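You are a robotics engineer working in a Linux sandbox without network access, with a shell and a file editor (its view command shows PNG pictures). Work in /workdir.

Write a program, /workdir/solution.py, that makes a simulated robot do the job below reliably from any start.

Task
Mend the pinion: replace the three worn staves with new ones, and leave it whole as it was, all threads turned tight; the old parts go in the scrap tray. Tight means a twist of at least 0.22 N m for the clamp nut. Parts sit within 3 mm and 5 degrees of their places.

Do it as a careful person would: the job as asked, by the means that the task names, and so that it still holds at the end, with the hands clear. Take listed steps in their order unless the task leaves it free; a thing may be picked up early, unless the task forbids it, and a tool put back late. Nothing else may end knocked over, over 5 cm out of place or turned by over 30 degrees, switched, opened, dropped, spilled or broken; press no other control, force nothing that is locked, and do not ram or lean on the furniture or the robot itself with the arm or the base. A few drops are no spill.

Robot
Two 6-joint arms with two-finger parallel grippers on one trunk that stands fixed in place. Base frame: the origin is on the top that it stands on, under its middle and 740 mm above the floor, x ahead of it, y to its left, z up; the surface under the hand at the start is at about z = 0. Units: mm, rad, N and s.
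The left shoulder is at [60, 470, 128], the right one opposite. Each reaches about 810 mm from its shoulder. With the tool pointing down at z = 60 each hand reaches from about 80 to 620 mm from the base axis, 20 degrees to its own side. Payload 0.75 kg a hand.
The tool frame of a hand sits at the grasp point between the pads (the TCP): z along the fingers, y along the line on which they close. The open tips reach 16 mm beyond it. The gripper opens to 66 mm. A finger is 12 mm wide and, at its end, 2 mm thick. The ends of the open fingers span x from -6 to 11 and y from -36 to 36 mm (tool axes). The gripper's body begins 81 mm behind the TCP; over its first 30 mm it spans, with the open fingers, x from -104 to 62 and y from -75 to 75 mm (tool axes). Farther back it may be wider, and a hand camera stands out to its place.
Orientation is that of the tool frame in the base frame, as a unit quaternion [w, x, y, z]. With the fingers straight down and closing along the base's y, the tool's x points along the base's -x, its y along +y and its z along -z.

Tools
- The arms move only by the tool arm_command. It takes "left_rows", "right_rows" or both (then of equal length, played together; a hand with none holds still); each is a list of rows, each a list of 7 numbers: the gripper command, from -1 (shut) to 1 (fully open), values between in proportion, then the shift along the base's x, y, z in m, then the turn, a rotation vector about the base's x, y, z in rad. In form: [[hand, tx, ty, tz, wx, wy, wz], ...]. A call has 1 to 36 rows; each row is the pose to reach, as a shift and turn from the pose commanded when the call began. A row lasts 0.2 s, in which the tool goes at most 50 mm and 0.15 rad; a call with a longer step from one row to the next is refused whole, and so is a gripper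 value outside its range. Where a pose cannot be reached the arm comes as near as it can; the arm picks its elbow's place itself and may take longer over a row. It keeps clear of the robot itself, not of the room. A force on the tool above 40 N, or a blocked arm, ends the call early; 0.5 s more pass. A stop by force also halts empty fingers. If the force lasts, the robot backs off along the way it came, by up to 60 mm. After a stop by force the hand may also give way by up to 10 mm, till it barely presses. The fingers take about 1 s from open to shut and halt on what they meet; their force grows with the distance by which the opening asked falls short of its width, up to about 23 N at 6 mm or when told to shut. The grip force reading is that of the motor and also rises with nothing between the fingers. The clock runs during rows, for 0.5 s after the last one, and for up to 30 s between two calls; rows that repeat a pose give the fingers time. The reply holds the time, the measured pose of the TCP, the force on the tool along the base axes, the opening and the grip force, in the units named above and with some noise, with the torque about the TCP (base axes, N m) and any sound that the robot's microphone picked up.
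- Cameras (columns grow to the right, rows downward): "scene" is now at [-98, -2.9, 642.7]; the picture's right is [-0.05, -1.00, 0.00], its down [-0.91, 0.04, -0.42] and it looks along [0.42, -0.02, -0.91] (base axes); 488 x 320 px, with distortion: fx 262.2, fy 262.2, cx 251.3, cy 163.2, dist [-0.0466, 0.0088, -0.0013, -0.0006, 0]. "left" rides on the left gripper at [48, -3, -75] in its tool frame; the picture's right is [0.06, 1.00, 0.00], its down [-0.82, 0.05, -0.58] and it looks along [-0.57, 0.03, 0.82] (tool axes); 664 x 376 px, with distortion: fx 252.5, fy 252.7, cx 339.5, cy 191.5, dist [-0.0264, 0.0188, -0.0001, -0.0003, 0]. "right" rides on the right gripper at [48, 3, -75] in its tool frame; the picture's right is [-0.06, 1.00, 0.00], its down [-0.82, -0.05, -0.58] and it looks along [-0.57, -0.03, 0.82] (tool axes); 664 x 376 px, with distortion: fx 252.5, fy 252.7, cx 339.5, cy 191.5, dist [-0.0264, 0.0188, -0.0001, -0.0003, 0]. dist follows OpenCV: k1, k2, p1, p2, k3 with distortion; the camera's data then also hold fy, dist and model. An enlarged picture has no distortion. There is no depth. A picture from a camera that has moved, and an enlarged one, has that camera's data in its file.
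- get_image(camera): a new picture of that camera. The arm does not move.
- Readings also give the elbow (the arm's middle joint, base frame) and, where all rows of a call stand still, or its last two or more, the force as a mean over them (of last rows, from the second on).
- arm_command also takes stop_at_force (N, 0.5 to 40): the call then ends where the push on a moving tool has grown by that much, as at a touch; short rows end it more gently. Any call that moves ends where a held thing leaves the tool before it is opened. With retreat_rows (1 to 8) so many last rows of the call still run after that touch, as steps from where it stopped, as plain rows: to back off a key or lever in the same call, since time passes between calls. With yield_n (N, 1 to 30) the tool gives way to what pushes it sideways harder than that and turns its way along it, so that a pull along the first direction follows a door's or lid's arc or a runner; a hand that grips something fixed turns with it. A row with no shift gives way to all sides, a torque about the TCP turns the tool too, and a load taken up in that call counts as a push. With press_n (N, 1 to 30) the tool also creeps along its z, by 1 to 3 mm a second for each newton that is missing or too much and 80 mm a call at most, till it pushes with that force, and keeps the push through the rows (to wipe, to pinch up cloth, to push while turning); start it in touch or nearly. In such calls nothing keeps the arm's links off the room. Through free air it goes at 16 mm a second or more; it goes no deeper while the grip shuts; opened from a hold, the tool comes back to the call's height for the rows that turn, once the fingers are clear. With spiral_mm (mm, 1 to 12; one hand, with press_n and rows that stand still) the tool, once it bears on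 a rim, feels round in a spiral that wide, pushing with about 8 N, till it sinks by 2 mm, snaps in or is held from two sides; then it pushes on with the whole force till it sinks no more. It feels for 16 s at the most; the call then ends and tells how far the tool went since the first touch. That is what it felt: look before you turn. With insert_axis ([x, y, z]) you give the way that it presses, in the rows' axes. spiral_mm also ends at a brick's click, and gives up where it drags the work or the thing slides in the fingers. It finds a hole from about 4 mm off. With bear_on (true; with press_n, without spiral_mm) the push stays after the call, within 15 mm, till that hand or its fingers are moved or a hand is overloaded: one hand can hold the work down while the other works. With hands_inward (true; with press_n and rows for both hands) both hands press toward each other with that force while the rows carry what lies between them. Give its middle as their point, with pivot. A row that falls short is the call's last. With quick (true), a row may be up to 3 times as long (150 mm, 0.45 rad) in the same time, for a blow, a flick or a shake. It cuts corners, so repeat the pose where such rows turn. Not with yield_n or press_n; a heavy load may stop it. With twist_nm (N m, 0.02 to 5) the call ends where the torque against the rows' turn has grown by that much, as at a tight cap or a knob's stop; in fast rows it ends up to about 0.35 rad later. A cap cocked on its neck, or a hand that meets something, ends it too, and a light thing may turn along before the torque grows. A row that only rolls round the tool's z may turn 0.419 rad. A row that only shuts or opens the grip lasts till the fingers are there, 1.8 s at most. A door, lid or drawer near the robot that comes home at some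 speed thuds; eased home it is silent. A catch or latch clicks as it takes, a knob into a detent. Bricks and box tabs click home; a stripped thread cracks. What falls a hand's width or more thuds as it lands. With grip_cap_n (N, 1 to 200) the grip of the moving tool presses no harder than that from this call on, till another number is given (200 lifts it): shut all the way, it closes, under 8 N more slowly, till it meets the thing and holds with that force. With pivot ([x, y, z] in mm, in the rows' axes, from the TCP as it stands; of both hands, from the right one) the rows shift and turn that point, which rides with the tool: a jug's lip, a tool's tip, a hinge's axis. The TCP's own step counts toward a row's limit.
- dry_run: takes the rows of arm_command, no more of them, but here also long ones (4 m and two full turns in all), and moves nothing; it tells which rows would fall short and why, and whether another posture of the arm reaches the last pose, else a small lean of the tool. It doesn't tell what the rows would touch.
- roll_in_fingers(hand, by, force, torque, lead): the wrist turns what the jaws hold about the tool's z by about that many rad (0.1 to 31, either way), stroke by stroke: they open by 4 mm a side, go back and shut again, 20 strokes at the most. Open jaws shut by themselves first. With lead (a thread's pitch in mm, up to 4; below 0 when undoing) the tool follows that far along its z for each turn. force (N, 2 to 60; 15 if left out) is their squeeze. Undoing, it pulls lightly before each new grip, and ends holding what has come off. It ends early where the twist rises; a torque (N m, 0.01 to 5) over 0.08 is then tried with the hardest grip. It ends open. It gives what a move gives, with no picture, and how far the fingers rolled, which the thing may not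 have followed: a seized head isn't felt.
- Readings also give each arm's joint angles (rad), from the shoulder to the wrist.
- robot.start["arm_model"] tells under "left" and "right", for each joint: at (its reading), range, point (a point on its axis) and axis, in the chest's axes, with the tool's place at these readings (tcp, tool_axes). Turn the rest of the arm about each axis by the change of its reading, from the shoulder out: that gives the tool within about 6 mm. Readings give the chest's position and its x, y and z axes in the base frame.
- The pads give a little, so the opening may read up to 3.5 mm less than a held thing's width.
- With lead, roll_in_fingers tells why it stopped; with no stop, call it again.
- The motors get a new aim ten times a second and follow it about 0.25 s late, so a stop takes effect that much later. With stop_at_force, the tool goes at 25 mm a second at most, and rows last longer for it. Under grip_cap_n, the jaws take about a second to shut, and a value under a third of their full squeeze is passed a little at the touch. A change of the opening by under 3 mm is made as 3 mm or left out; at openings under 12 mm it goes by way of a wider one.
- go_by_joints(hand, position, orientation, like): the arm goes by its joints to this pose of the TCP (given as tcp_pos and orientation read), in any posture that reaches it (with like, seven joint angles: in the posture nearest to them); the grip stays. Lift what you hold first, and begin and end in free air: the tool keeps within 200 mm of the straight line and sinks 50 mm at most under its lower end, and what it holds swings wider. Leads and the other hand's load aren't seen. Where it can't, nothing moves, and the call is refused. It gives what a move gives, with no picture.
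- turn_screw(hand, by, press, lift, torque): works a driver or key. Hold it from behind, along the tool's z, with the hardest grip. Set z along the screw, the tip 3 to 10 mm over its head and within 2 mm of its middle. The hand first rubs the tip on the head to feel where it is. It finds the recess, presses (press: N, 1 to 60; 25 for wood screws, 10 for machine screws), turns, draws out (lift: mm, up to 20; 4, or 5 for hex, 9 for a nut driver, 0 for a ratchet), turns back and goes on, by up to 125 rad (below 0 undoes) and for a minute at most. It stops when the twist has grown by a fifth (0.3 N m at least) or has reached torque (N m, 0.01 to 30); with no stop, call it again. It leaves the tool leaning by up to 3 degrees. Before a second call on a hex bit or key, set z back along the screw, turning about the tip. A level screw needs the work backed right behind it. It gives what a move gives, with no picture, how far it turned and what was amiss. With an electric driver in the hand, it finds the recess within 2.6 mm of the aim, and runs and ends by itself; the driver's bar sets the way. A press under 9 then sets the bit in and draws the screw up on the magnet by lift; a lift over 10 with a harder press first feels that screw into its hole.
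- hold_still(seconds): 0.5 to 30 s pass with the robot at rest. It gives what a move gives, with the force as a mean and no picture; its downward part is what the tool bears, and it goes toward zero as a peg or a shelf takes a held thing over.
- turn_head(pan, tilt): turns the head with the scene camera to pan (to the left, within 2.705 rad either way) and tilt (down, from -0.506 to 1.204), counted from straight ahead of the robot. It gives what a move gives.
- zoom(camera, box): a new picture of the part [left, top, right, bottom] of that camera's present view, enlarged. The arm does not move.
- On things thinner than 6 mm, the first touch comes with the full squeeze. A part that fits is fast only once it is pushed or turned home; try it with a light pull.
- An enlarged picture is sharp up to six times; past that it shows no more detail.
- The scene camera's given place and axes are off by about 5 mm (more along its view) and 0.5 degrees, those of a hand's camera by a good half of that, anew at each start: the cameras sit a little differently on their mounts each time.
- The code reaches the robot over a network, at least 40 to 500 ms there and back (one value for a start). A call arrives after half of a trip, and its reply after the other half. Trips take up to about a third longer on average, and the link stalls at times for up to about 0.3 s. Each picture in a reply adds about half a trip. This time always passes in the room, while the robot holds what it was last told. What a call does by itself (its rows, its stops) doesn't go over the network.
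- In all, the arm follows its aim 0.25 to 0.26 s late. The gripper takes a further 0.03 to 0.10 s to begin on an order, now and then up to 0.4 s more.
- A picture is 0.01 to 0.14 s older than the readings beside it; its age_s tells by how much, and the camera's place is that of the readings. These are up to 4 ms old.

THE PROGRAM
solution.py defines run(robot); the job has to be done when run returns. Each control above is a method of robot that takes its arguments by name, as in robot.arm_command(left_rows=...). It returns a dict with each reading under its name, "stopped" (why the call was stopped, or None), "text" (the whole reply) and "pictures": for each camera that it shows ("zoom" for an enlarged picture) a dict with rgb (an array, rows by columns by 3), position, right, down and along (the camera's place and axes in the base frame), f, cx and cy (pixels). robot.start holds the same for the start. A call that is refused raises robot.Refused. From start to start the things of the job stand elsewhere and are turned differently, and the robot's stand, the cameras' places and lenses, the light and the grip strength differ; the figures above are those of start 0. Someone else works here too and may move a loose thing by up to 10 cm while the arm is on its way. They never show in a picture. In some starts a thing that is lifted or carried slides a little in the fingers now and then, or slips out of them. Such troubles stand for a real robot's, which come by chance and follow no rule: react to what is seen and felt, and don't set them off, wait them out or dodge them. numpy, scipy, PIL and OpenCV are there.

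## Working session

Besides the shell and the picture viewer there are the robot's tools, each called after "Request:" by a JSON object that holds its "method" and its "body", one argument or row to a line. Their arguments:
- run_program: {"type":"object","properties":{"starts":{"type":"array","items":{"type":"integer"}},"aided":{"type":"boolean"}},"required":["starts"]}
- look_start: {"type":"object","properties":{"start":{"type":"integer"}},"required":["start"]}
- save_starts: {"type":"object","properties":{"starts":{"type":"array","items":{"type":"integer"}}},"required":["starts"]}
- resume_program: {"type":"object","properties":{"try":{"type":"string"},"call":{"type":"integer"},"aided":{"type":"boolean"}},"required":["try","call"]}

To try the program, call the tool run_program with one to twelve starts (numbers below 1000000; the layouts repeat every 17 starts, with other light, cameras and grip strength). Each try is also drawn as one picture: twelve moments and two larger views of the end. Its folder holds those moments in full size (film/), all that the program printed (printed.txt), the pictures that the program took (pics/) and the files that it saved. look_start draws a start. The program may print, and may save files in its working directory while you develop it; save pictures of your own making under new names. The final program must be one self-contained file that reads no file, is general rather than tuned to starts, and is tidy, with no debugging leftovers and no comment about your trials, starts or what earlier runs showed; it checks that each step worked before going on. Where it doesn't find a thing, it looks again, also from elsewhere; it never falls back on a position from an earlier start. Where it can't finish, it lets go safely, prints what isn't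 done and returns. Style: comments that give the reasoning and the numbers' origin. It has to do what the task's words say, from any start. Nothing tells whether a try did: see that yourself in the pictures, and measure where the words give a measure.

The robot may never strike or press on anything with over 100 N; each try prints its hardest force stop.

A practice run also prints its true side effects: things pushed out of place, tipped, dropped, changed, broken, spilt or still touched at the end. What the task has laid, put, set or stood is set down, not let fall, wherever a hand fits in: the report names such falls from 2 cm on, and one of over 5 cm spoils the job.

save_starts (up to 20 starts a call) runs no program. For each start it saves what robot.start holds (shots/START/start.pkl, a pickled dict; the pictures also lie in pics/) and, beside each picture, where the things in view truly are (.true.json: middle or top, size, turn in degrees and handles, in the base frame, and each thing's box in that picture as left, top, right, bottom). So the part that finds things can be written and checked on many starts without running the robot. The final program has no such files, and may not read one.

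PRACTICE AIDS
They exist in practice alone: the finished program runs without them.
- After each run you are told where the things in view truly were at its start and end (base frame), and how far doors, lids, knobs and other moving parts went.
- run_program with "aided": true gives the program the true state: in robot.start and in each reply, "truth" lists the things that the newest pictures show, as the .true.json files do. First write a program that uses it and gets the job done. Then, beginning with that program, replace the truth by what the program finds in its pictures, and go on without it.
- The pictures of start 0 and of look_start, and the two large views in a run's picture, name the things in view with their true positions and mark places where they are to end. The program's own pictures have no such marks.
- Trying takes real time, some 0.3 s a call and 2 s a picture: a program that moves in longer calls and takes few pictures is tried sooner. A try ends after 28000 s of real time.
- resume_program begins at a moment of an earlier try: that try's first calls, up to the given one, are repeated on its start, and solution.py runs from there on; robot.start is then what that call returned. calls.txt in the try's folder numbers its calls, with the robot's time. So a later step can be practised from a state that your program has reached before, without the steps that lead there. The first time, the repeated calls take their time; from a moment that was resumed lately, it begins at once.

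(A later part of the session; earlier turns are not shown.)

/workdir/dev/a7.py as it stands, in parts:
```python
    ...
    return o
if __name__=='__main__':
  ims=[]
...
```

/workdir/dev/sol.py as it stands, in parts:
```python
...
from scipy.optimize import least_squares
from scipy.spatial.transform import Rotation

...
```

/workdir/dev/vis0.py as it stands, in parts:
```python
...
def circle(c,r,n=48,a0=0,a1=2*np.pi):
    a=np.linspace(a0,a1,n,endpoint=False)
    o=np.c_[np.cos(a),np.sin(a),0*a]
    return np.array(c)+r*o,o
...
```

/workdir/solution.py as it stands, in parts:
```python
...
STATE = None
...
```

View /workdir/pics/m.png

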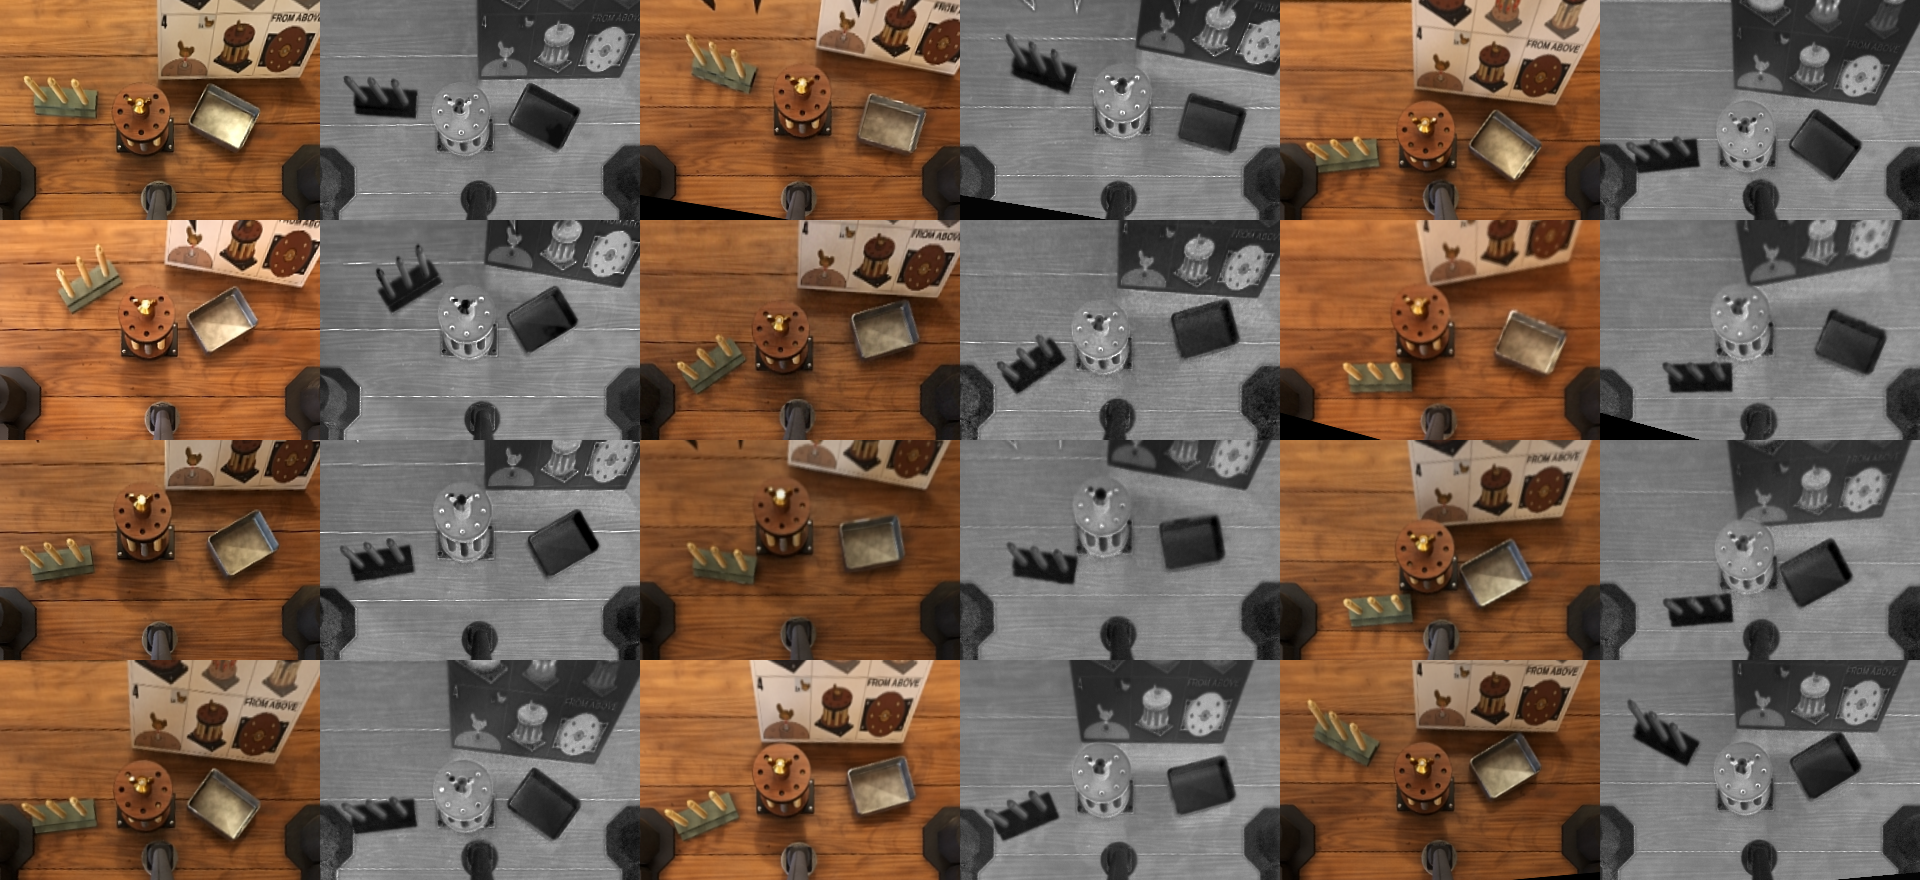

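```bash
cd /workdir; mkdir -p dev/src
cat > dev/src/00_head.py <<'EOF'
"""Mend the lantern pinion: nut off, top disc off, three worn staves out, three new ones in, disc and nut back.

Units are mm and rad, in the base frame. The arms read their pose some degrees wrong and stick in their joints, so
each arm is first calibrated against the top disc's holes, and each fit is made from a close look with a hand camera.
"""
import copy

import cv2
import numpy as np
from scipy import ndimage
from scipy.spatial.transform import Rotation

X, Y, Z = np.eye(3)
DOWN = np.diag([-1.0, 1.0, -1.0])       # the tool's axes with the fingers straight down


class Trouble(Exception):
    """A step that could not be made to work; its text says what isn't done."""


def unit(v):
    v = np.asarray(v, float)
    return v / np.maximum(np.linalg.norm(v, axis=-1, keepdims=True), 1e-12)


def turn(rotvec):
    return Rotation.from_rotvec(rotvec).as_matrix()


def rotvec(matrix):
    return Rotation.from_matrix(matrix).as_rotvec()


def heading(angle):
    return np.array([np.cos(angle), np.sin(angle), 0.0])


def bearing(v):
    return np.arctan2(v[1], v[0])


def wrap(angle, period=2 * np.pi):
    return (angle + period / 2) % period - period / 2


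def at_height(point, z):
    return np.array([point[0], point[1], z], float)


def gap(a, b):
    """Distance between two points, seen from above."""
    return np.hypot(a[0] - b[0], a[1] - b[1])


def hand_axes(side, lean=0.0):
    """Tool axes with the camera's side (tool x) toward the bearing `side`, the wrist leaning that way by `lean`."""
    return turn(Z * (side + np.pi)) @ turn(-Y * lean) @ DOWN


def upright(axis):
    """The least rotation that turns `axis` into the vertical."""
    cross = np.cross(unit(axis), Z)
    return turn(unit(cross) * np.arctan2(np.linalg.norm(cross), unit(axis)[2]))
EOF
cat > dev/src/10_view.py <<'EOF'


# ---------------------------------------------------------------------------------------------------------------
# Pictures, and fitting outlines to them

RED = np.array([1.0, 0.0, 0.0])         # wood against iron, holes and fingers differs most in red
PALE = np.array([0.0, 0.6, 0.4])        # pale wood and brass against brown wood differ most in green and blue


class View:
    """A picture with its camera's place `eye` and axes `rot` (columns: right, down, along)."""

    def __init__(self, picture):
        self.rgb = picture['rgb'].astype(np.float32)
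        self.soft = cv2.GaussianBlur(self.rgb, (0, 0), 0.8) + 8    # the 8 keeps grain in the dark from counting
        self.eye = np.array(picture['position'], float)
        self.rot = Rotation.from_matrix(np.array([picture[k] for k in ('right', 'down', 'along')]).T).as_matrix()
        self.focal = np.array([picture['f'], picture.get('fy', picture['f'])], float)
        self.centre = np.array([picture['cx'], picture['cy']], float)
        self.dist = np.array(picture.get('dist', np.zeros(5)), float)
        self.clear = np.ones(self.rgb.shape[:2], np.float32)       # 0 where something known is in the way
        self.clear[:3] = self.clear[-3:] = self.clear[:, :3] = self.clear[:, -3:] = 0

    def placed(self, eye, rot):
        view = copy.copy(self)
        view.eye, view.rot = eye, rot
        return view

    def pixels(self, points):
        p = (np.asarray(points, float) - self.eye) @ self.rot
        depth = np.maximum(p[..., 2], 1e-3)
        x, y = p[..., 0] / depth, p[..., 1] / depth
        k1, k2, p1, p2, k3 = self.dist
        r = np.minimum(x * x + y * y, 4.0)      # the lens formula only holds within the picture
        g = 1 + k1 * r + k2 * r * r + k3 * r ** 3
        bent = [x * g + 2 * p1 * x * y + p2 * (r + 2 * x * x), y * g + p1 * (r + 2 * y * y) + 2 * p2 * x * y]
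        return np.stack(bent, -1) * self.focal + self.centre

    def ray(self, pixel):
        lens = np.array([[self.focal[0], 0, self.centre[0]], [0, self.focal[1], self.centre[1]], [0, 0, 1]])
        x, y = cv2.undistortPoints(np.array([[pixel]], float), lens, self.dist)[0, 0]
        return unit(self.rot @ [x, y, 1.0])

    def on_level(self, pixel, z):
        ray = self.ray(pixel)
        return self.eye + ray * (z - self.eye[2]) / ray[2]

    def scale(self, point):
        """Pixels to the mm at that point."""
        return self.focal[0] / ((point - self.eye) @ self.rot[:, 2])

    def hide(self, points, margin=0.0):
        """Mark the convex body with these corners, grown by `margin` pixels, as in the way."""
        hull = cv2.convexHull(np.clip(self.pixels(points), -2e4, 2e4).astype(np.int32))
        cv2.fillConvexPoly(self.clear, hull, 0)
        if margin >= 1:
            cv2.polylines(self.clear, [hull], True, 0, int(2 * margin))

    def colours(self, points):
        """The colours at those of the points that are in sight."""
        uv = self.pixels(points)
        return sample(self.soft, uv)[sample(self.clear, uv) > 0.5]


def sample(image, uv):
    """Bilinear look-up at the pixels uv[..., (column, row)]."""
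    rows, columns = image.shape[:2]
    u, v = np.clip(uv[..., 0], 0, columns - 1.001), np.clip(uv[..., 1], 0, rows - 1.001)
    i, j = v.astype(int), u.astype(int)
    a, b = v - i, u - j
    if image.ndim == 3:
        a, b = a[..., None], b[..., None]
    return (1 - a) * ((1 - b) * image[i, j] + b * image[i, j + 1]) + \
        a * ((1 - b) * image[i + 1, j] + b * image[i + 1, j + 1])


# An outline is an array with a row for each edge point: its place, the edge's direction, the direction across the
# edge, and the colour that fades in that direction (zero where any change of colour is to count).

def outline(points, along, across, colour):
    points = np.asarray(points, float)
    parts = [np.broadcast_to(part, points.shape) for part in (points, along, across, colour)]
    return np.stack(parts, 1)


def line_edge(a, b, across, colour, count):
    a, b = np.array(a, float), np.array(b, float)
    return outline(a + (b - a) * ((np.arange(count) + 0.5) / count)[:, None], unit(b - a), across, colour)


def arc_edge(centre, radius, colour, count, middle=0.0, span=2 * np.pi):
    """A level arc about the bearing `middle`; the colour fades outward."""
    angle = middle + span * ((np.arange(count) + 0.5) / count - 0.5)
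    out = np.stack([np.cos(angle), np.sin(angle), 0 * angle], 1)
    return outline(np.array(centre, float) + radius * out, np.cross(Z, out), out, colour)


def side_edges(foot, radius, low, high, eye, colour, count):
    """The two lines that bound an upright cylinder as seen from `eye`."""
    toward, spread = bearing(eye - foot), np.arccos(min(radius / max(gap(eye, foot), 1e-6), 1.0))
    outs = heading(toward + spread), heading(toward - spread)
    return np.vstack([line_edge(at_height(foot + radius * o, low), at_height(foot + radius * o, high), o, colour, count)
                      for o in outs])


def behind_posts(points, eye, posts):
    """Which points are hidden from `eye` by upright cylinders (foot, radius, low, high)."""
    hidden = np.zeros(len(points), bool)
    ray = eye - points
    flat = np.maximum(np.sum(ray[:, :2] ** 2, 1), 1e-9)
    for foot, radius, low, high in posts:
        nearest = np.sum((foot - points)[:, :2] * ray[:, :2], 1) / flat
        miss = np.sum((points + nearest[:, None] * ray - foot)[:, :2] ** 2, 1)
        half = np.sqrt(np.maximum(radius ** 2 - miss, 0) / flat)
        first, last = np.maximum(nearest - half, 0), np.minimum(nearest + half, 1)
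        heights = points[:, 2:] + ray[:, 2:] * np.stack([first, last], 1)
        hidden |= (last > first) & (heights.max(1) > low) & (heights.min(1) < high)
    return hidden


def in_picture(view, edges):
    """The pixels of an outline, and the unit steps across it."""
    uv = view.pixels(edges[:, 0])
    along = view.pixels(edges[:, 0] + 0.05 * edges[:, 1]) - uv
    across = unit(np.stack([along[:, 1], -along[:, 0]], 1))
    facing = np.sum((view.pixels(edges[:, 0] + 0.05 * edges[:, 2]) - uv) * across, 1)
    return uv, across * np.where(facing < 0, -1, 1)[:, None]


def contrast(inner, outer, level, colour):
    """How much the colour changes from inner to outer, as a share of `level`."""
    change = (inner - outer) / level
    return np.where(np.any(colour != 0, -1), np.sum(change * colour, -1), np.sqrt(np.mean(change ** 2, -1)))


def best_shift(view, edges, reach):
    """The shift in pixels, within `reach`, that lays the outline best on the picture, and its mean contrast."""
    uv, across = in_picture(view, edges)
    best = np.zeros(2)
    for span, step in ((reach, max(1.0, reach / 20)), (max(1.0, reach / 20), max(0.5, reach / 80))):
        image = cv2.GaussianBlur(view.soft, (0, 0), step * 0.7)
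        steps = np.arange(-span, span + 1e-6, step)
        shifts = best + np.stack(np.meshgrid(steps, steps), -1).reshape(-1, 2)
        spots = uv + shifts[:, None]
        inner, outer = (sample(image, spots + s * (1 + step) * across) for s in (-1, 1))
        # Capped, so that a few very sharp edges can't outvote many faint ones.
        votes = np.clip(contrast(inner, outer, (inner + outer) / 2, edges[:, 3]), -0.3, 0.3)
        scores = np.mean(votes * sample(view.clear, spots), 1)
        best = shifts[np.argmax(scores)]
    return best, scores.max()


def nearest_edges(view, uv, across, colour, reach):
    """For each point, how far across the outline the picture's edge lies, and how strong it is."""
    steps = np.arange(-reach - 1.5, reach + 1.6, 0.5)
    strip = sample(view.soft, uv[:, None] + steps[:, None] * across[:, None])
    slope = contrast(strip[:, :-2], strip[:, 2:], strip.mean(1, keepdims=True), colour[:, None])
    steps = steps[1:-1]
    k = np.argmax((slope * np.exp(-0.5 * (steps / reach) ** 2))[:, 1:-1], 1) + 1
    before, peak, after = (slope[np.arange(len(k)), k + i] for i in (-1, 0, 1))
    between = np.clip(0.5 * (before - after) / np.minimum(before - 2 * peak + after, -1e-9), -1, 1)
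    return steps[k] + 0.5 * between, np.where(np.abs(between) < 1, peak, 0)


class Fit:
    """The pose (`pos`, `rot`) of a thing, fitted so that its outline lies on the edges in one or more views.

    shape(eye) gives the outline in the thing's own frame as seen from `eye`, and which of its points are hidden.
    `doubt` is how far the first guess may be off (three shifts, three turns), and `reach` how far edges are sought.
    Afterwards `share` is the part of the outline in sight that found its edge, `count` the number of those points,
    and `spread` what is left of the doubt.
    """

    def __init__(self, views, shape, pos, rot, doubt, reach=2.0, start=None):
        doubt = np.array(doubt, float)
        self.pos, self.rot = (pos, rot) if start is None else start
        for stage in (1.0, 0.6, 0.35, 0.2, 0.0, 0.0):
            rows, offsets, found, widths = map(np.concatenate, zip(*(
                self.measure(view, shape, max(2.0, stage * reach * view.scale(self.pos))) for view in views)))
            rows = rows * doubt
            away = np.r_[self.pos - pos, rotvec(self.rot @ rot.T)] / doubt
            step = np.zeros(6)
            for narrow in (2, 3, 4, 6):     # ever less weight for edges that belong to something else
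                # Edges are good to 0.15 px, but neighbours err alike, so each is counted as 0.5 px.
                weights = found / (1 + ((offsets - rows @ step) * narrow / widths) ** 2) ** 2 / 0.5 ** 2
                normal = (rows.T * weights) @ rows + np.eye(6)
                step = np.linalg.solve(normal, (rows.T * weights) @ offsets - away)
            self.pos, self.rot = self.pos + (step * doubt)[:3], turn((step * doubt)[3:]) @ self.rot
        self.count = int(np.sum(found & (np.abs(offsets - rows @ step) < 0.9)))
        self.share = self.count / max(len(found), 1)
        self.cover = np.linalg.inv(normal) * np.outer(doubt, doubt)
        self.spread = np.sqrt(np.diag(self.cover))

    def measure(self, view, shape, reach):
        edges = posed(view, shape, self.pos, self.rot)
        edges = edges[sample(view.clear, view.pixels(edges[:, 0])) > 0.5]
        uv, across = in_picture(view, edges)
        offsets, strength = nearest_edges(view, uv, across, edges[:, 3], reach)
        by_shift = np.stack([np.sum((view.pixels(edges[:, 0] + 0.01 * a) - uv) * across, 1) / 0.01
                             for a in (X, Y, Z)], 1)
        rows = np.hstack([by_shift, np.cross(edges[:, 0] - self.pos, by_shift)])
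        return rows, offsets, strength > 0.02, np.full(len(uv), reach)


def posed(view, shape, pos, rot):
    """The unhidden part of a shape's outline, in the view's frame."""
    edges, hidden = shape(rot.T @ (view.eye - pos))
    edges = edges[~hidden].copy()
    edges[:, :3] = edges[:, :3] @ rot.T
    edges[:, 0] += pos
    return edges


def seek(view, shape, pos, rot, reach):
    """Where the shape, moved level by up to `reach` mm, fits the picture best, and the mean contrast there."""
    edges = posed(view, shape, pos, rot)
    middle = edges[:, 0].mean(0)
    shift, score = best_shift(view, edges, reach * view.scale(middle))
    return pos + view.on_level(view.pixels(middle) + shift, middle[2]) - middle, score
EOF
cat > dev/src/30_arm.py <<'EOF'


# ---------------------------------------------------------------------------------------------------------------
# The arms

JOINTS = [0, 1, 3, 4, 5, 6]             # the third of the seven readings belongs to no joint
# Each joint sticks within about this angle of its aim (measured by reversing it in small steps).
STICK = np.array([6, 9, 9, 6, 4, 6]) * 1e-3
# A fading shiver, in multiples of STICK, lets each joint slip to the middle of that band: the hand then comes to
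# rest within 0.5 mm of the same place from any side, instead of 5 mm.
SHIVER = [2.4, -2.4, 2.1, -1.9, 1.7, -1.5, 1.3, -1.1, 0.9, -0.7, 0.0]
WIDEST = 66.0                           # the fingers' full opening
PAD_X, TIP_Z = 3.5, 16.0                # the pads' middle lies beside the roll axis; the tips lie beyond the TCP


def finger_outline(width):
    """The fingertips' edges in the tool frame, as measured in the hand cameras' pictures."""
    edges = []
    for s in (-1, 1):
        y = s * width / 2
        edges += [line_edge([7, y, TIP_Z], [1, y, TIP_Z], s * Y, RED, 10),
                  line_edge([-1.6, y, 13], [-7.8, y, -24], s * Y, RED, 16),
                  line_edge([9.4, y + s * 2.9, 13], [13.8, y + s * 20.8, -16], -s * Y - Z, RED, 16)]
    edges = np.vstack(edges)
    return edges, np.zeros(len(edges), bool)


def finger_corners(width, s):
    """One finger as two convex bodies in the tool frame: its blade, and the carrier behind that."""
    blade = [(9, 0, 16), (-1, 0, 16), (9, 2, 16), (-1, 2, 16), (19, 0, -50), (-13, 0, -50), (19, 42, -50),
             (-13, 42, -50)]
    carrier = [(x, y, z) for x in (-13, 25) for y in (0, 36) for z in (-26, -70)]
    return [np.array(body, float) * [1, s, 1] + [0, s * width / 2, 0] for body in (blade, carrier)]


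class Arm:
    """One arm, steered by its joints. `pos` and `rot` are the TCP's pose as calibrated; `aim` is what was asked."""

    def __init__(self, robot, side):
        self.robot, self.side = robot, side
        start = robot.start
        model = start['arm_model'][side]
        self.chest = np.array(start['chest position'])
        self.rest, self.points, self.limits = (np.array(model[k], float)[JOINTS] for k in ('at', 'point', 'range'))
        self.axes = unit(np.array(model['axis'])[JOINTS])
        self.rest_pos = np.array(model['tcp'])
        self.rest_rot = Rotation.from_matrix(np.array(model['tool_axes']).T).as_matrix()
        self.shoulder = self.chest + self.points[1]
        self.zeros, self.shift = np.zeros(6), np.zeros(3)       # the joints' and the base's errors
        self.sag = np.zeros(6)                                  # how far the joints hang behind their aim at rest
        self.opening = WIDEST
        self.read(start)
        self.aim = self.joints.copy()
        camera = View(start['pictures'][side])
        self.lens = camera
        self.eye, self.eye_rot = self.rot.T @ (camera.eye - self.pos), self.rot.T @ camera.rot

    # Kinematics

    def chain(self, joints):
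        """The TCP's place and axes at these joint angles, and its Jacobian."""
        rot, pos, points, axes = np.eye(3), self.chest, [], []
        turns = turn(self.axes * (joints - self.rest)[:, None])
        for point, axis, own in zip(self.points, self.axes, turns):
            points.append(pos + rot @ point)
            axes.append(rot @ axis)
            pos, rot = pos + rot @ (point - own @ point), rot @ own
        tcp, axes = pos + rot @ self.rest_pos, np.array(axes)
        return tcp, rot @ self.rest_rot, np.vstack([np.cross(axes, tcp - np.array(points)).T, axes.T])

    def pose(self, joints):
        pos, rot, _ = self.chain(joints + self.zeros)
        return pos + self.shift, rot

    def solve(self, pos, rot, near=None, spare=0.0):
        """The joint readings for that pose, elbow up; None if it is out of reach or within `spare` of a limit."""
        if near is None:
            swing = bearing(pos - self.shoulder) - bearing(self.points[4] - self.points[1])
            near = np.array([self.rest[0] + wrap(swing) * self.axes[0, 2], 0.2, 1.3, 0.0, 1.5, 0.0])
            left = rot @ self.pose(near)[1].T
            near[5] = bearing(left[:, 0]) * self.chain(near)[2][5, 5]
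        joints = near.copy()
        for _ in range(40):
            now, axes, jacobian = self.chain(joints + self.zeros)
            error = np.r_[pos - self.shift - now, rotvec(rot @ axes.T)]
            step = np.linalg.lstsq(jacobian, error, rcond=None)[0]
            joints += step * min(1.0, 0.3 / max(np.abs(step).max(), 1e-12))
            if np.abs(step).max() < 1e-5:
                joints[5] = wrap(joints[5])
                # The elbow is kept 0.3 rad from straight, where the arm would lose its hold on the distance.
                low, high = self.limits[:, 0] + [0, 0, 0.27, 0, 0, 0] + spare, self.limits[:, 1] - spare
                return joints if np.all((low < joints) & (joints < high)) else None
        return None

    def reaches(self, pos, rot):
        return self.solve(pos, rot, spare=0.06) is not None

    # Moving

    def read(self, reply):
        """Take a reply's readings. The angles come rounded to 0.1 degree, so the TCP's place refines them."""
        joints = np.array(reply[self.side + '_joint angles'])[JOINTS]
        tcp, _, jacobian = self.chain(joints)
        lever = jacobian[:3]
        trust = np.eye(3) * (0.15 / 6e-4) ** 2      # the place's noise over the angles' noise
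        self.joints = joints + lever.T @ np.linalg.solve(lever @ lever.T + trust, reply[self.side + '_tcp_pos'] - tcp)
        self.pos, self.rot = self.pose(self.joints)
        self.width = reply[self.side + '_width']
        self.torque = np.array(reply[self.side + '_wrist_torque'])
        self.reply = reply

    def play(self, aims):
        """Send the joints through these aims, one a row. False if the robot cut that short."""
        grip = 2 * self.opening / WIDEST - 1
        for first in range(0, len(aims), 36):
            part = aims[first:first + 36]
            pos, rot, _ = self.chain(self.aim)
            rows, twist = [], np.zeros(3)
            for aim in part:
                there, axes, _ = self.chain(aim)
                short = rotvec(axes @ rot.T)        # past a half turn the vector must go on growing, not flip
                twist = min((short, short - 2 * np.pi * unit(short)), key=lambda v: np.linalg.norm(v - twist))
                rows.append([float(v) for v in (grip, *((there - pos) / 1000), *twist)])
            self.read(self.robot.arm_command(**{self.side + '_rows': rows}))
            self.aim = part[-1]
            if self.reply['stopped']:
                self.aim = self.joints + self.sag
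                return False
        return True

    def shiver(self, joints):
        return [joints + self.sag + STICK * size for size in SHIVER]

    def target(self):
        """The pose in which the arm would come to rest with nothing in its way."""
        return self.pose(self.aim - self.sag)

    def glide(self, pos, rot, step=20.0, calm=False, pivot=np.zeros(3)):
        """Move the point `pivot` (tool frame) in a straight line, `step` mm a row; with calm, shiver at the end."""
        pos0, rot0 = self.target()
        twist = rotvec(rot @ rot0.T)
        a, b = pos0 + rot0 @ pivot, pos + rot @ pivot
        length = max(np.linalg.norm(b - a), np.linalg.norm(pos - pos0))
        count = int(np.ceil(max(length / step, np.linalg.norm(twist) / min(0.1, step / 100), 1e-6)))
        joints, aims = self.aim - self.sag, []
        for share in np.arange(1, count + 1) / count:
            axes = turn(twist * share) @ rot0
            before, joints = joints, self.solve(a + (b - a) * share - axes @ pivot, axes, joints)
            if joints is None or np.abs(joints - before).max() > 1.0:
                raise Trouble(f'the {self.side} arm cannot reach {np.round(pos)}')
            # Each moving joint is led by its sticking angle, so that the hand keeps to the line.
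            aims.append(joints + self.sag + 0.8 * STICK * np.tanh((joints - before) / 1e-3))
        return self.play(aims + (self.shiver(joints) if calm else [joints + self.sag]))

    def swing(self, *poses):
        """Go through poses in free air by the joints, which also finds the way round for the wrist."""
        joints, aims = self.aim - self.sag, []
        for pos, rot in poses:
            goal = self.solve(pos, rot)
            if goal is None:
                raise Trouble(f'the {self.side} arm cannot reach {np.round(pos)}')
            way = [self.pose(joints + (goal - joints) * s) for s in np.linspace(0, 1, 13)]
            rows = max(max(np.linalg.norm(b[0] - a[0]) / 35, np.linalg.norm(rotvec(b[1] @ a[1].T)) / 0.13)
                       for a, b in zip(way, way[1:]))
            count = int(np.ceil(12 * rows + 1e-6))
            aims += [joints + (goal - joints) * (i + 1) / count + self.sag for i in range(count)]
            joints = goal
        return self.play(aims + aims[-1:])

    def place(self, pos, rot, within=0.6, step=10.0, point=np.zeros(3), tries=6):
        """Bring the hand to rest in free air with `point` (tool frame) that near its place; learns the sag."""
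        for attempt in range(tries):
            self.glide(pos, rot, step, calm=True)
            # Later rounds learn only in part, since what is left then is mostly chance.
            self.sag += (self.aim - self.joints - self.sag) * (1.0 if attempt == 0 else 0.6)
            miss = self.pos + self.rot @ point - pos - rot @ point
            if np.linalg.norm(miss * [1, 1, 0.6]) < within:
                return True
        return False

    def fingers(self, opening, calm=False):
        """Open or shut the fingers in place; 0 grips with the full force."""
        self.opening = opening
        rows = 3 + int(abs(opening - self.width) / 12)      # they close some 13 mm a row, and begin late
        return self.play([self.aim] * rows + (self.shiver(self.aim - self.sag) if calm else []))

    # Looking

    def look(self, around=None, zoom=2.5):
        """A picture from the hand's camera, enlarged about a point if one is given, with the fingers masked."""
        eye, rot = self.pos + self.rot @ self.eye, self.rot @ self.eye_rot
        if around is None:
            picture = self.robot.get_image(camera=self.side)['pictures'][self.side]
        else:
            box = zoom_box(self.lens.placed(eye, rot), around, zoom)
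            picture = self.robot.zoom(camera=self.side, box=box)['pictures']['zoom']
        view = View(picture).placed(eye, rot)
        for s in (-1, 1):
            for body in finger_corners(self.width, s):
                view.hide(self.pos + body @ self.rot.T, view.focal[0] / 80)
        return view

    def find_fingers(self):
        """Find where the camera truly sits on the hand (up to 7 mm from its given place) from the fingertips."""
        def shape(eye):
            return finger_outline(self.width)
        lens = self.lens.placed(self.eye, self.eye_rot)
        reply = self.robot.zoom(camera=self.side, box=zoom_box(lens, np.array([0, 0, 10.0]), 1.7))
        view = View(reply['pictures']['zoom']).placed(self.eye, self.eye_rot)
        fits = []
        for depth in (-5, 0, 5):
            pos = self.eye_rot[:, 2] * depth
            shift, _ = best_shift(view, posed(view, shape, pos, np.eye(3)), 12 * view.scale(pos))
            pos = pos + self.eye_rot[:, :2] @ shift / view.scale(TIP_Z * Z)
            fits.append(Fit([view], shape, np.zeros(3), np.eye(3), [4, 4, 4] + [0.003] * 3, 3.0, (pos, np.eye(3))))
        fit = max(fits, key=lambda f: f.count)
        if fit.share < 0.7:
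            return False
        self.eye, self.eye_rot = fit.rot.T @ (self.eye - fit.pos), fit.rot.T @ self.eye_rot
        return True


def zoom_box(view, point, zoom):
    size = np.array(view.rgb.shape[1::-1])
    half = np.round(size / zoom / 2)
    middle = np.clip(np.round(view.pixels(point)), half, size - half)
    return [int(v) for v in (*(middle - half), *(middle + half))]
EOF
cat > dev/src/20_parts.py <<'EOF'


# ---------------------------------------------------------------------------------------------------------------
# The parts. Sizes were measured in pictures; heights are above the bench.

RING = 50.0                             # the staves stand on this radius, eight of them
SEAT_Z, SHOULDER_Z, TOP_Z = 38.0, 114.0, 124.0      # the lower disc's face; the staves' upper shoulders and tips
DISC_R, DISC_THICK, HOLE_R = 68.5, 15.0, 6.6        # a disc's wooden face, within its iron band
HUB_R, HUB_TOP = 19.0, 38.0             # the top disc's hub, from the disc's underside
STUD_Z = 165.0                          # the tip of the thread on the arbor
ANY = np.zeros(3)


def hole_place(k):
    return RING * heading(k * np.pi / 4)


def disc_shape(eye):
    """The top disc's face about its middle: the rim and the seven holes that go through (that at 0 doesn't)."""
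    edges = np.vstack([arc_edge(ANY, DISC_R, RED, 120)] +
                      [arc_edge(hole_place(k), HOLE_R, -RED, 20) for k in range(1, 8)])
    hub = (ANY, HUB_R + 1.5, 0, HUB_TOP - DISC_THICK + 12)
    return edges, behind_posts(edges[:, 0], eye, [hub])
EOF
cat > dev/debug.py <<'EOF'


# ---- development only ----
import pickle, traceback, base64
np.set_printoptions(linewidth=220, suppress=True, precision=2)
TXT = []; VIEWS = []; CLOCK = [0, 0]
def say(*a): TXT.append(f'[{CLOCK[0]} {CLOCK[1]:.0f}s] ' + ' '.join(f'{x:.2f}' if isinstance(x, (float, np.floating)) else str(x) for x in a))
def keep(tag, view, **extra):
    ok, png = cv2.imencode('.png', view.rgb.astype(np.uint8))
    VIEWS.append(dict(tag=tag, call=CLOCK[0], png=png, eye=view.eye, rot=view.rot, focal=view.focal, centre=view.centre, dist=view.dist,
                      clear=np.packbits(view.clear > .5), **extra))
def dump():
    pickle.dump(VIEWS, open('views.pkl', 'wb')); open('say.txt', 'w').write('\n'.join(TXT) + '\n')
class Spy:
    def __init__(s, robot): s._r = robot; s.start = robot.start; s.Refused = robot.Refused; s.truth = robot.start.get('truth')
    def __getattr__(s, name):
        if name.startswith('_'): raise AttributeError(name)
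        def call(**k):
            r = getattr(s._r, name)(**k); CLOCK[0] += 1; CLOCK[1] = r.get('clock', CLOCK[1])
            if 'truth' in r: s.truth = r['truth']
            if r.get('stopped'): say('STOPPED', name, r['stopped'])
            odd = [l for l in r['text'].split('\n') if not any(l.startswith(p) for p in ('clock', 'left_', 'right_', 'chest', 'head', 'left joints', 'right joints', 'taken')) and 'it has an f' not in l]
            if odd: say('TEXT', name, odd)
            return r
        return call
def truth(robot, name): return [t for t in robot.truth if t['name'] == name]
def tell(tag, a):
    p, R = a.target()
    say(tag, a.side[0], 'pos', a.pos, 'defl', a.pos - p, np.degrees(rotvec(a.rot @ R.T)), 'w', a.width, 'f', np.array(a.reply[a.side + '_force']), 't', a.torque, 'j7', a.joints[5])
def scene_zoom(robot, point, zoom=5, tag='scene'):
    v = View(robot.get_image(camera='scene')['pictures']['scene']) if not hasattr(scene_zoom, 'v') else scene_zoom.v
    scene_zoom.v = v
    z = View(robot.zoom(camera='scene', box=zoom_box(v, point, zoom))['pictures']['zoom']); keep(tag, z); return z
def state_save(name, obj):
    class P(pickle.Pickler):
        def persistent_id(s, o): return 'robot' if isinstance(o, Spy) else ('cls:' + o.__name__ if isinstance(o, type) and globals().get(o.__name__) is o and o.__module__ == View.__module__ else None)
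        def reducer_override(s, o):
            if type(o).__module__ == View.__module__ and not isinstance(o, (type, Spy)) and hasattr(o, '__dict__') and not callable(o):
                return (object.__new__, (type(o),), o.__dict__)
            return NotImplemented
    P(open(f'state_{name}_{CLOCK[0]}.pkl', 'wb')).dump(obj); say('CHECKPOINT', name)
def state_load(robot, path):
    class U(pickle.Unpickler):
        def persistent_load(s, i): return robot if i == 'robot' else globals()[i[4:]]
    import io, zlib
    return U(io.BytesIO(zlib.decompress(base64.b64decode(STATE)))).load()
EOF
cat > dev/build.py <<'EOF'
"""build.py [experiment.py [state.pkl]] -> solution.py"""
import sys, glob, base64, zlib
src = ''.join(open(f).read() for f in sorted(glob.glob('/workdir/dev/src/*.py')))
open('/workdir/dev/sol.py', 'w').write(src)
if len(sys.argv) > 1:
    src += open('/workdir/dev/debug.py').read()
    if len(sys.argv) > 2:
        src += f'\nSTATE = {base64.b64encode(zlib.compress(open(sys.argv[2], "rb").read()))!r}\nCLOCK[0] = {int(sys.argv[2][:-4].split("_")[-1])}\n'
    else: src += '\nSTATE = None\n'
    src += open(sys.argv[1]).read()
    src += '''
def run(robot):
    try: main(Spy(robot))
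    except Exception: say(traceback.format_exc()); print(traceback.format_exc()[-700:])
    finally: dump()
'''
compile(src, 'solution.py', 'exec')
open('/workdir/solution.py', 'w').write(src)
EOF
cat > dev/vw.py <<'EOF'
import sys, glob, pickle
sys.path.insert(0, '/workdir/dev')
from sol import *
np.set_printoptions(linewidth=200, suppress=True, precision=2)
def last(k=-1): return sorted(glob.glob('/workdir/runs/*'))[k]
def views(run=None):
    out = []
    for d in pickle.load(open((run or last()) + '/views.pkl', 'rb')):
        rgb = cv2.imdecode(d['png'], 1)
        v = View(dict(rgb=rgb, position=d['eye'], right=d['rot'][:, 0], down=d['rot'][:, 1], along=d['rot'][:, 2], f=d['focal'][0], fy=d['focal'][1], cx=d['centre'][0], cy=d['centre'][1], dist=d['dist']))
        v.clear = np.unpackbits(d['clear'])[:rgb.shape[0] * rgb.shape[1]].reshape(rgb.shape[:2]).astype(np.float32)
        v.tag = d['tag']; v.d = d; out.append(v)
    return out
def show(v, pts=None, scale=1, gamma=.8, mask=True, col=(0, 255, 0), label=True):
    im = (255 * (v.rgb / 255) ** gamma).astype(np.uint8)
    if mask:
        e = cv2.morphologyEx((v.clear > .5).astype(np.uint8), cv2.MORPH_GRADIENT, np.ones((2, 2))) > 0; im[e] = (0, 160, 255)
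    im = cv2.resize(im, None, fx=scale, fy=scale, interpolation=cv2.INTER_CUBIC if scale > 1 else cv2.INTER_AREA)
    if pts is not None:
        if pts.ndim == 3: pts = pts[:, 0]
        for u in v.pixels(pts):
            if np.all(np.abs(u) < 5000): cv2.circle(im, tuple(int(((x + .5) * scale - .5) * 16) for x in u), 12, col, -1, cv2.LINE_AA, 4)
    if label and hasattr(v, 'tag'): cv2.putText(im, f"{v.tag} {v.d['call']}", (4, 14), 0, .5, (255, 255, 255), 1, cv2.LINE_AA)
    return im
def sheet(ims, cols=2, out='/workdir/pics/m.png'):
    H = max(i.shape[0] for i in ims); W = max(i.shape[1] for i in ims); rows = -(-len(ims) // cols)
    M = np.zeros((rows * H, min(cols, len(ims)) * W, 3), np.uint8)
    for k, i in enumerate(ims): M[k // cols * H:k // cols * H + i.shape[0], k % cols * W:k % cols * W + i.shape[1]] = i
    cv2.imwrite(out, M[..., ::-1])
if __name__ == '__main__':
    # vw.py run cols scale tagprefix...
    run = last() if sys.argv[1] == '-' else sys.argv[1]
    V = [v for v in views(run) if len(sys.argv) < 5 or any(v.tag.startswith(t) or str(v.d['call']) == t for t in sys.argv[4:])]
    sheet([show(v, v.d.get('pts'), float(sys.argv[3])) for v in V], int(sys.argv[2])); print([(v.tag, v.d['call']) for v in V])
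EOF
cat > dev/src/35_calib.py <<'EOF'


def calibrate(arm, sightings, pos, rot):
    """Solve the arm's errors from sightings (joint readings, where the disc then seemed to be in the tool frame).

    The disc truly has the pose (pos, rot). Unknown are the joints' zeros, a shift of the base that takes up the
    scene camera's error, and what is left of the hand camera's. Returns the largest miss that remains, in mm.
    """
    # How large each of these errors runs: the wrist's joints are the worst, as the robot's description says.
    usual = np.r_[0.02, 0.01, 0.012, 0.04, 0.04, 0.04, 5, 5, 0.7, [0.4] * 3, [0.004] * 3]
    noise = np.r_[[0.35] * 3, [0.003] * 3]

    def misses(errors):
        out = []
        for joints, seen_pos, seen_rot in sightings:
            tcp, axes, _ = arm.chain(joints + errors[:6])
            mount = turn(errors[12:])
            there = tcp + errors[6:9] + axes @ (errors[9:12] + mount @ seen_pos)
            out.append(np.r_[there - pos, rotvec(axes @ mount @ seen_rot @ rot.T)])
        return np.array(out)

    solved = least_squares(lambda e: np.r_[(misses(e * usual) / noise).ravel(), e], np.zeros(15)).x * usual
    arm.zeros, arm.shift = solved[:6], solved[6:9]
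    arm.read(arm.reply)
    return solved, misses(solved)
EOF
sed -i 's/^from scipy.spatial/from scipy.optimize import least_squares\nfrom scipy.spatial/' dev/src/00_head.py
cat > dev/x1.py <<'EOF'
def main(robot):
    A = {s: Arm(robot, s) for s in ('left', 'right')}
    C = at_height(truth(robot, 'top disc')[0]['centre'], 0)
    face = C + [0, 0, 129]
    def parkpose(a):
        p = np.array([290, np.sign(a.shoulder[1]) * 400, 320.]); return p, hand_axes(bearing(a.shoulder - p))
    for a in A.values():
        p, R = parkpose(a)
        a.read(robot.go_by_joints(hand=a.side, position=list(p), orientation=list(np.roll(Rotation.from_matrix(R).as_quat(), 1))))
        a.aim = a.solve(p, R); a.place(p, R, 3); say('sag', a.sag * 1000)
        e0 = a.eye.copy(); say(a.find_fingers(), a.eye - e0)
    robot.turn_head(pan=0, tilt=1.05)
    for a in A.values():
        home = bearing(a.shoulder - C); S = []
        for i, (d, lean, z) in enumerate([(0, 0, 225), (1.3, 0, 210), (-1.3, 0, 210), (0, .4, 205)]):
            R = hand_axes(home + d, lean); p = at_height(C + heading(home + d) * (35 + 120 * lean), z)
            a.swing((p, R)); a.place(p, R, 5, tries=1)
            v = a.look(); pos, sc = seek(v, disc_shape, face, np.eye(3), 30 if i == 0 else 5)
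            f = Fit([v], disc_shape, pos, np.eye(3), [10, 10, 10, .1, .1, .1], 4)
            keep(f'cal{i}', v, pts=posed(v, disc_shape, f.pos, f.rot))
            say(a.side, i, sc, f.pos - face, np.degrees(rotvec(f.rot)), f.share, f.count, 'sag', a.sag * 1000)
            S.append((a.joints, a.rot.T @ (f.pos - a.pos), a.rot.T @ f.rot))
            e, m = calibrate(a, S, face, np.eye(3))
        say('errors', np.degrees(e[:6]), e[6:12], np.degrees(e[12:]), '\n', m * [1, 1, 1, 57, 57, 57])
        a.eye, a.eye_rot = e[9:12] + turn(e[12:]) @ a.eye, turn(e[12:]) @ a.eye_rot
        if a.side == 'left':
            for i, (side, lean, r, z) in enumerate([(np.pi / 2, 0, 45, 200), (np.pi / 4, .3, 70, 190), (np.pi * .75, .7, 60, 200), (np.pi / 2, .9, 60, 200)]):
                R = hand_axes(side, lean); p = at_height(C + heading(side) * r, z)
                a.swing((p, R)); a.place(p, R, 1); tell('at', a)
                v = a.look(); f = Fit([v], disc_shape, face, np.eye(3), [10, 10, 10, .1, .1, .1], 3)
                say('check', f.pos - face, np.degrees(rotvec(f.rot)), f.share, f.count)
                keep(f'nut{i}', a.look(C + [0, 0, 160], 4))
        a.swing((at_height(a.pos, 260), a.rot), parkpose(a)) if a.reaches(at_height(a.pos, 260), a.rot) else a.swing(parkpose(a))
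    scene_zoom(robot, C + [0, 0, 155], 6)
    state_save('cal', (A, C))
EOF
python3 dev/build.py dev/x1.py
```

```text
(no output)
```

Request:
{"method": "run_program", "body": {
  "starts": [0],
  "aided": true
}}

```text
start 0: the program ran to its end; ended at 129 s after 60 calls; force stops 0; side effects: none; picture: runs/010_start0/film.png
truly, at the start (base frame, mm): pale stave middle [298.0, 333.0, 54.0], turned -94.0 degrees; pale stave middle [230.0, 75.0, 76.0], turned -90.0 degrees; pale stave middle [294.0, 273.0, 54.0], turned -94.0 degrees; pale stave middle [160.0, 75.0, 76.0], turned -90.0 degrees; pale stave middle [290.0, 213.0, 54.0], turned -94.0 degrees; pale stave middle [160.0, 5.0, 76.0], turned -90.0 degrees; top disc middle [195.0, 40.0, 133.0], turned -90.0 degrees; clamp nut middle [195.0, 40.0, 165.0], turned -90.0 degrees; worn stave middle [145.0, 40.0, 76.0], turned -90.0 degrees; scrap top [234.0, -188.0, 4.0], turned -118.0 degrees; stave rack middle [294.0, 273.0, 8.0], turned -94.0 degrees; lantern leaflet middle [459.0, -210.0, 133.0], turned -90.0 degrees; scrap tray middle [234.0, -188.0, 18.0], turned -118.0 degrees
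truly, at the end (base frame, mm): pale stave middle [195.0, -10.0, 76.0], turned -90.0 degrees; pale stave middle [298.0, 333.0, 54.0], turned -94.0 degrees; pale stave middle [245.0, 40.0, 76.0], turned -90.0 degrees; pale stave middle [230.0, 75.0, 76.0], turned -90.0 degrees; pale stave middle [294.0, 273.0, 54.0], turned -94.0 degrees; pale stave middle [160.0, 75.0, 76.0], turned -90.0 degrees; pale stave middle [290.0, 213.0, 54.0], turned -94.0 degrees; pale stave middle [160.0, 5.0, 76.0], turned -90.0 degrees; top disc middle [195.0, 40.0, 133.0], turned -90.0 degrees; clamp nut middle [195.0, 40.0, 165.0], turned -90.0 degrees; worn stave middle [230.0, 5.0, 76.0], turned -90.0 degrees; worn stave middle [195.0, 90.0, 76.0], turned -90.0 degrees; worn stave middle [145.0, 40.0, 76.0], turned -90.0 degrees; scrap top [234.0, -188.0, 4.0], turned -118.0 degrees; stave rack middle [294.0, 273.0, 8.0], turned -94.0 degrees; lantern leaflet middle [459.0, -210.0, 133.0], turned -90.0 degrees
```

```bash
cd /workdir; f=$(ls -d runs/* | tail -1); echo $f; cat $f/say.txt | tr -s ' '; python3 dev/vw.py - 2 1 nut cal0 scene
```

```text
runs/010_start0
[2 4s] sag [ 0.77 -6.07 -10.72 2.92 2.59 1.09]
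[3 4s] True [-0.64 0.1 0.04]
[6 12s] sag [ 0.37 -6.14 -10.95 0.08 1.52 1.62]
[7 12s] True [ 0.44 -2.78 3.45]
[11 20s] left 0 0.15 [-1.5 -7.66 -0.3 ] [-1.36 -1.69 1.29] 0.95 218 sag [ 1.03 -17.91 -13.75 1.12 5.55 0.26]
[14 27s] left 1 0.19 [-0. -0.97 -1.25] [-0.76 0.58 -0.26] 0.78 180 sag [ 0.2 -18.38 -10.43 0.09 5.98 1.87]
[17 35s] left 2 0.24 [0.67 0.6 0.4 ] [ 0.8 -0.01 -0.07] 0.91 201 sag [ 0.16 -18.67 -12.91 -0.03 -2.68 0.56]
[20 42s] left 3 0.25 [-0.47 1.25 -1.66] [ 0.45 0.33 -0.09] 0.79 149 sag [ -0.24 -6.77 -13.4 -0.76 5.28 3.26]
[20 42s] errors [-0.86 0.13 -0.49 0.88 2.42 -1.88] [ 2.91 -1.53 0.01 -0.3 0.1 0.11] [-0.16 -0.36 0.02] 
 [[-0.18 -0.21 0.32 -0. -0.43 0.19]
 [-0.07 -0.06 -0.69 -0.26 0.1 -0.1 ]
 [ 0.08 0.05 0.44 0.2 0.11 -0.05]
 [ 0.15 0.24 -0.08 0.12 0.03 -0.03]]
[23 50s] at l pos [194.55 85.54 199.83] defl [-0.18 0.22 -0.07] [0.09 0.02 0.03] w 66.00 f [ 0. 0.2 -1.8] t [-0.07 -0.07 0.03] j7 -0.30
[24 50s] check [ 0.13 -0.11 0.17] [ 0. -0.32 0.28] 0.90 194
[27 55s] at l pos [244.87 89.6 190.51] defl [0. 0. 0.] [0. 0. 0.] w 66.00 f [ 0.7 0.2 -1.2] t [ 0.02 0.08 -0.02] j7 -1.39
[28 55s] check [ 0.69 -0.11 1.8 ] [-0.27 0.23 -0.05] 0.89 170
[34 72s] at l pos [152.54 82.99 199.95] defl [-0.01 0.23 -0.02] [-0. 0. 0.09] w 66.00 f [-0.3 -0.9 0.1] t [ 0.08 -0.06 0.01] j7 1.14
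[35 72s] check [ 1.87 1.01 -1.08] [ 0.63 -0.26 0.39] 0.78 165
[42 91s] at l pos [195.62 99.99 198.97] defl [ 0.25 -0.01 -0.41] [0.08 0.12 0.09] w 66.00 f [ 0.5 -1.5 -1. ] t [-0.08 -0.07 0.03] j7 -1.13
[43 91s] check [ 2.76 -0.6 1.4 ] [-0.11 -0.47 0.76] 0.75 145
[48 103s] right 0 0.11 [ 3.99 14.4 3.9 ] [ 2.12 -4.08 -0.28] 0.94 215 sag [ 1.19 -13.93 -15.5 0.03 3.71 0.67]
[51 110s] right 1 0.22 [0.42 0.29 0.26] [ 0.05 0.12 -0.11] 0.84 182 sag [ 0.16 -19.51 -20.76 -0.72 6.81 -1.47]
[54 118s] right 2 0.19 [-0.14 0.65 1.09] [-0.72 -0.2 -0.17] 0.80 184 sag [ 0.41 -23.53 -14.65 2.33 8.21 -0.43]
[57 124s] right 3 0.23 [-0.13 0.51 0.55] [ 0.33 -0.18 0.27] 0.87 168 sag [ -0.92 -13.9 -12.96 4.03 0.3 -2.5 ]
[57 124s] errors [-1.41 0.23 0.16 3.39 2.46 -0.93] [ 3.94 -3.71 0.03 -0.48 -0.31 -0.08] [-0.14 0.19 -0.01] 
 [[ 0.06 -0.29 -0.39 0.15 0.08 -0. ]
 [ 0.17 -0.05 -0.21 0.12 0.02 -0.07]
 [-0.05 0.19 0.61 -0.33 0.09 -0.17]
 [-0.19 0.17 -0.02 0.15 0. 0.23]]
[60 128s] CHECKPOINT cal
[('cal0', 11), ('nut0', 25), ('nut1', 29), ('nut2', 36), ('nut3', 44), ('cal0', 48), ('scene', 60)]
```

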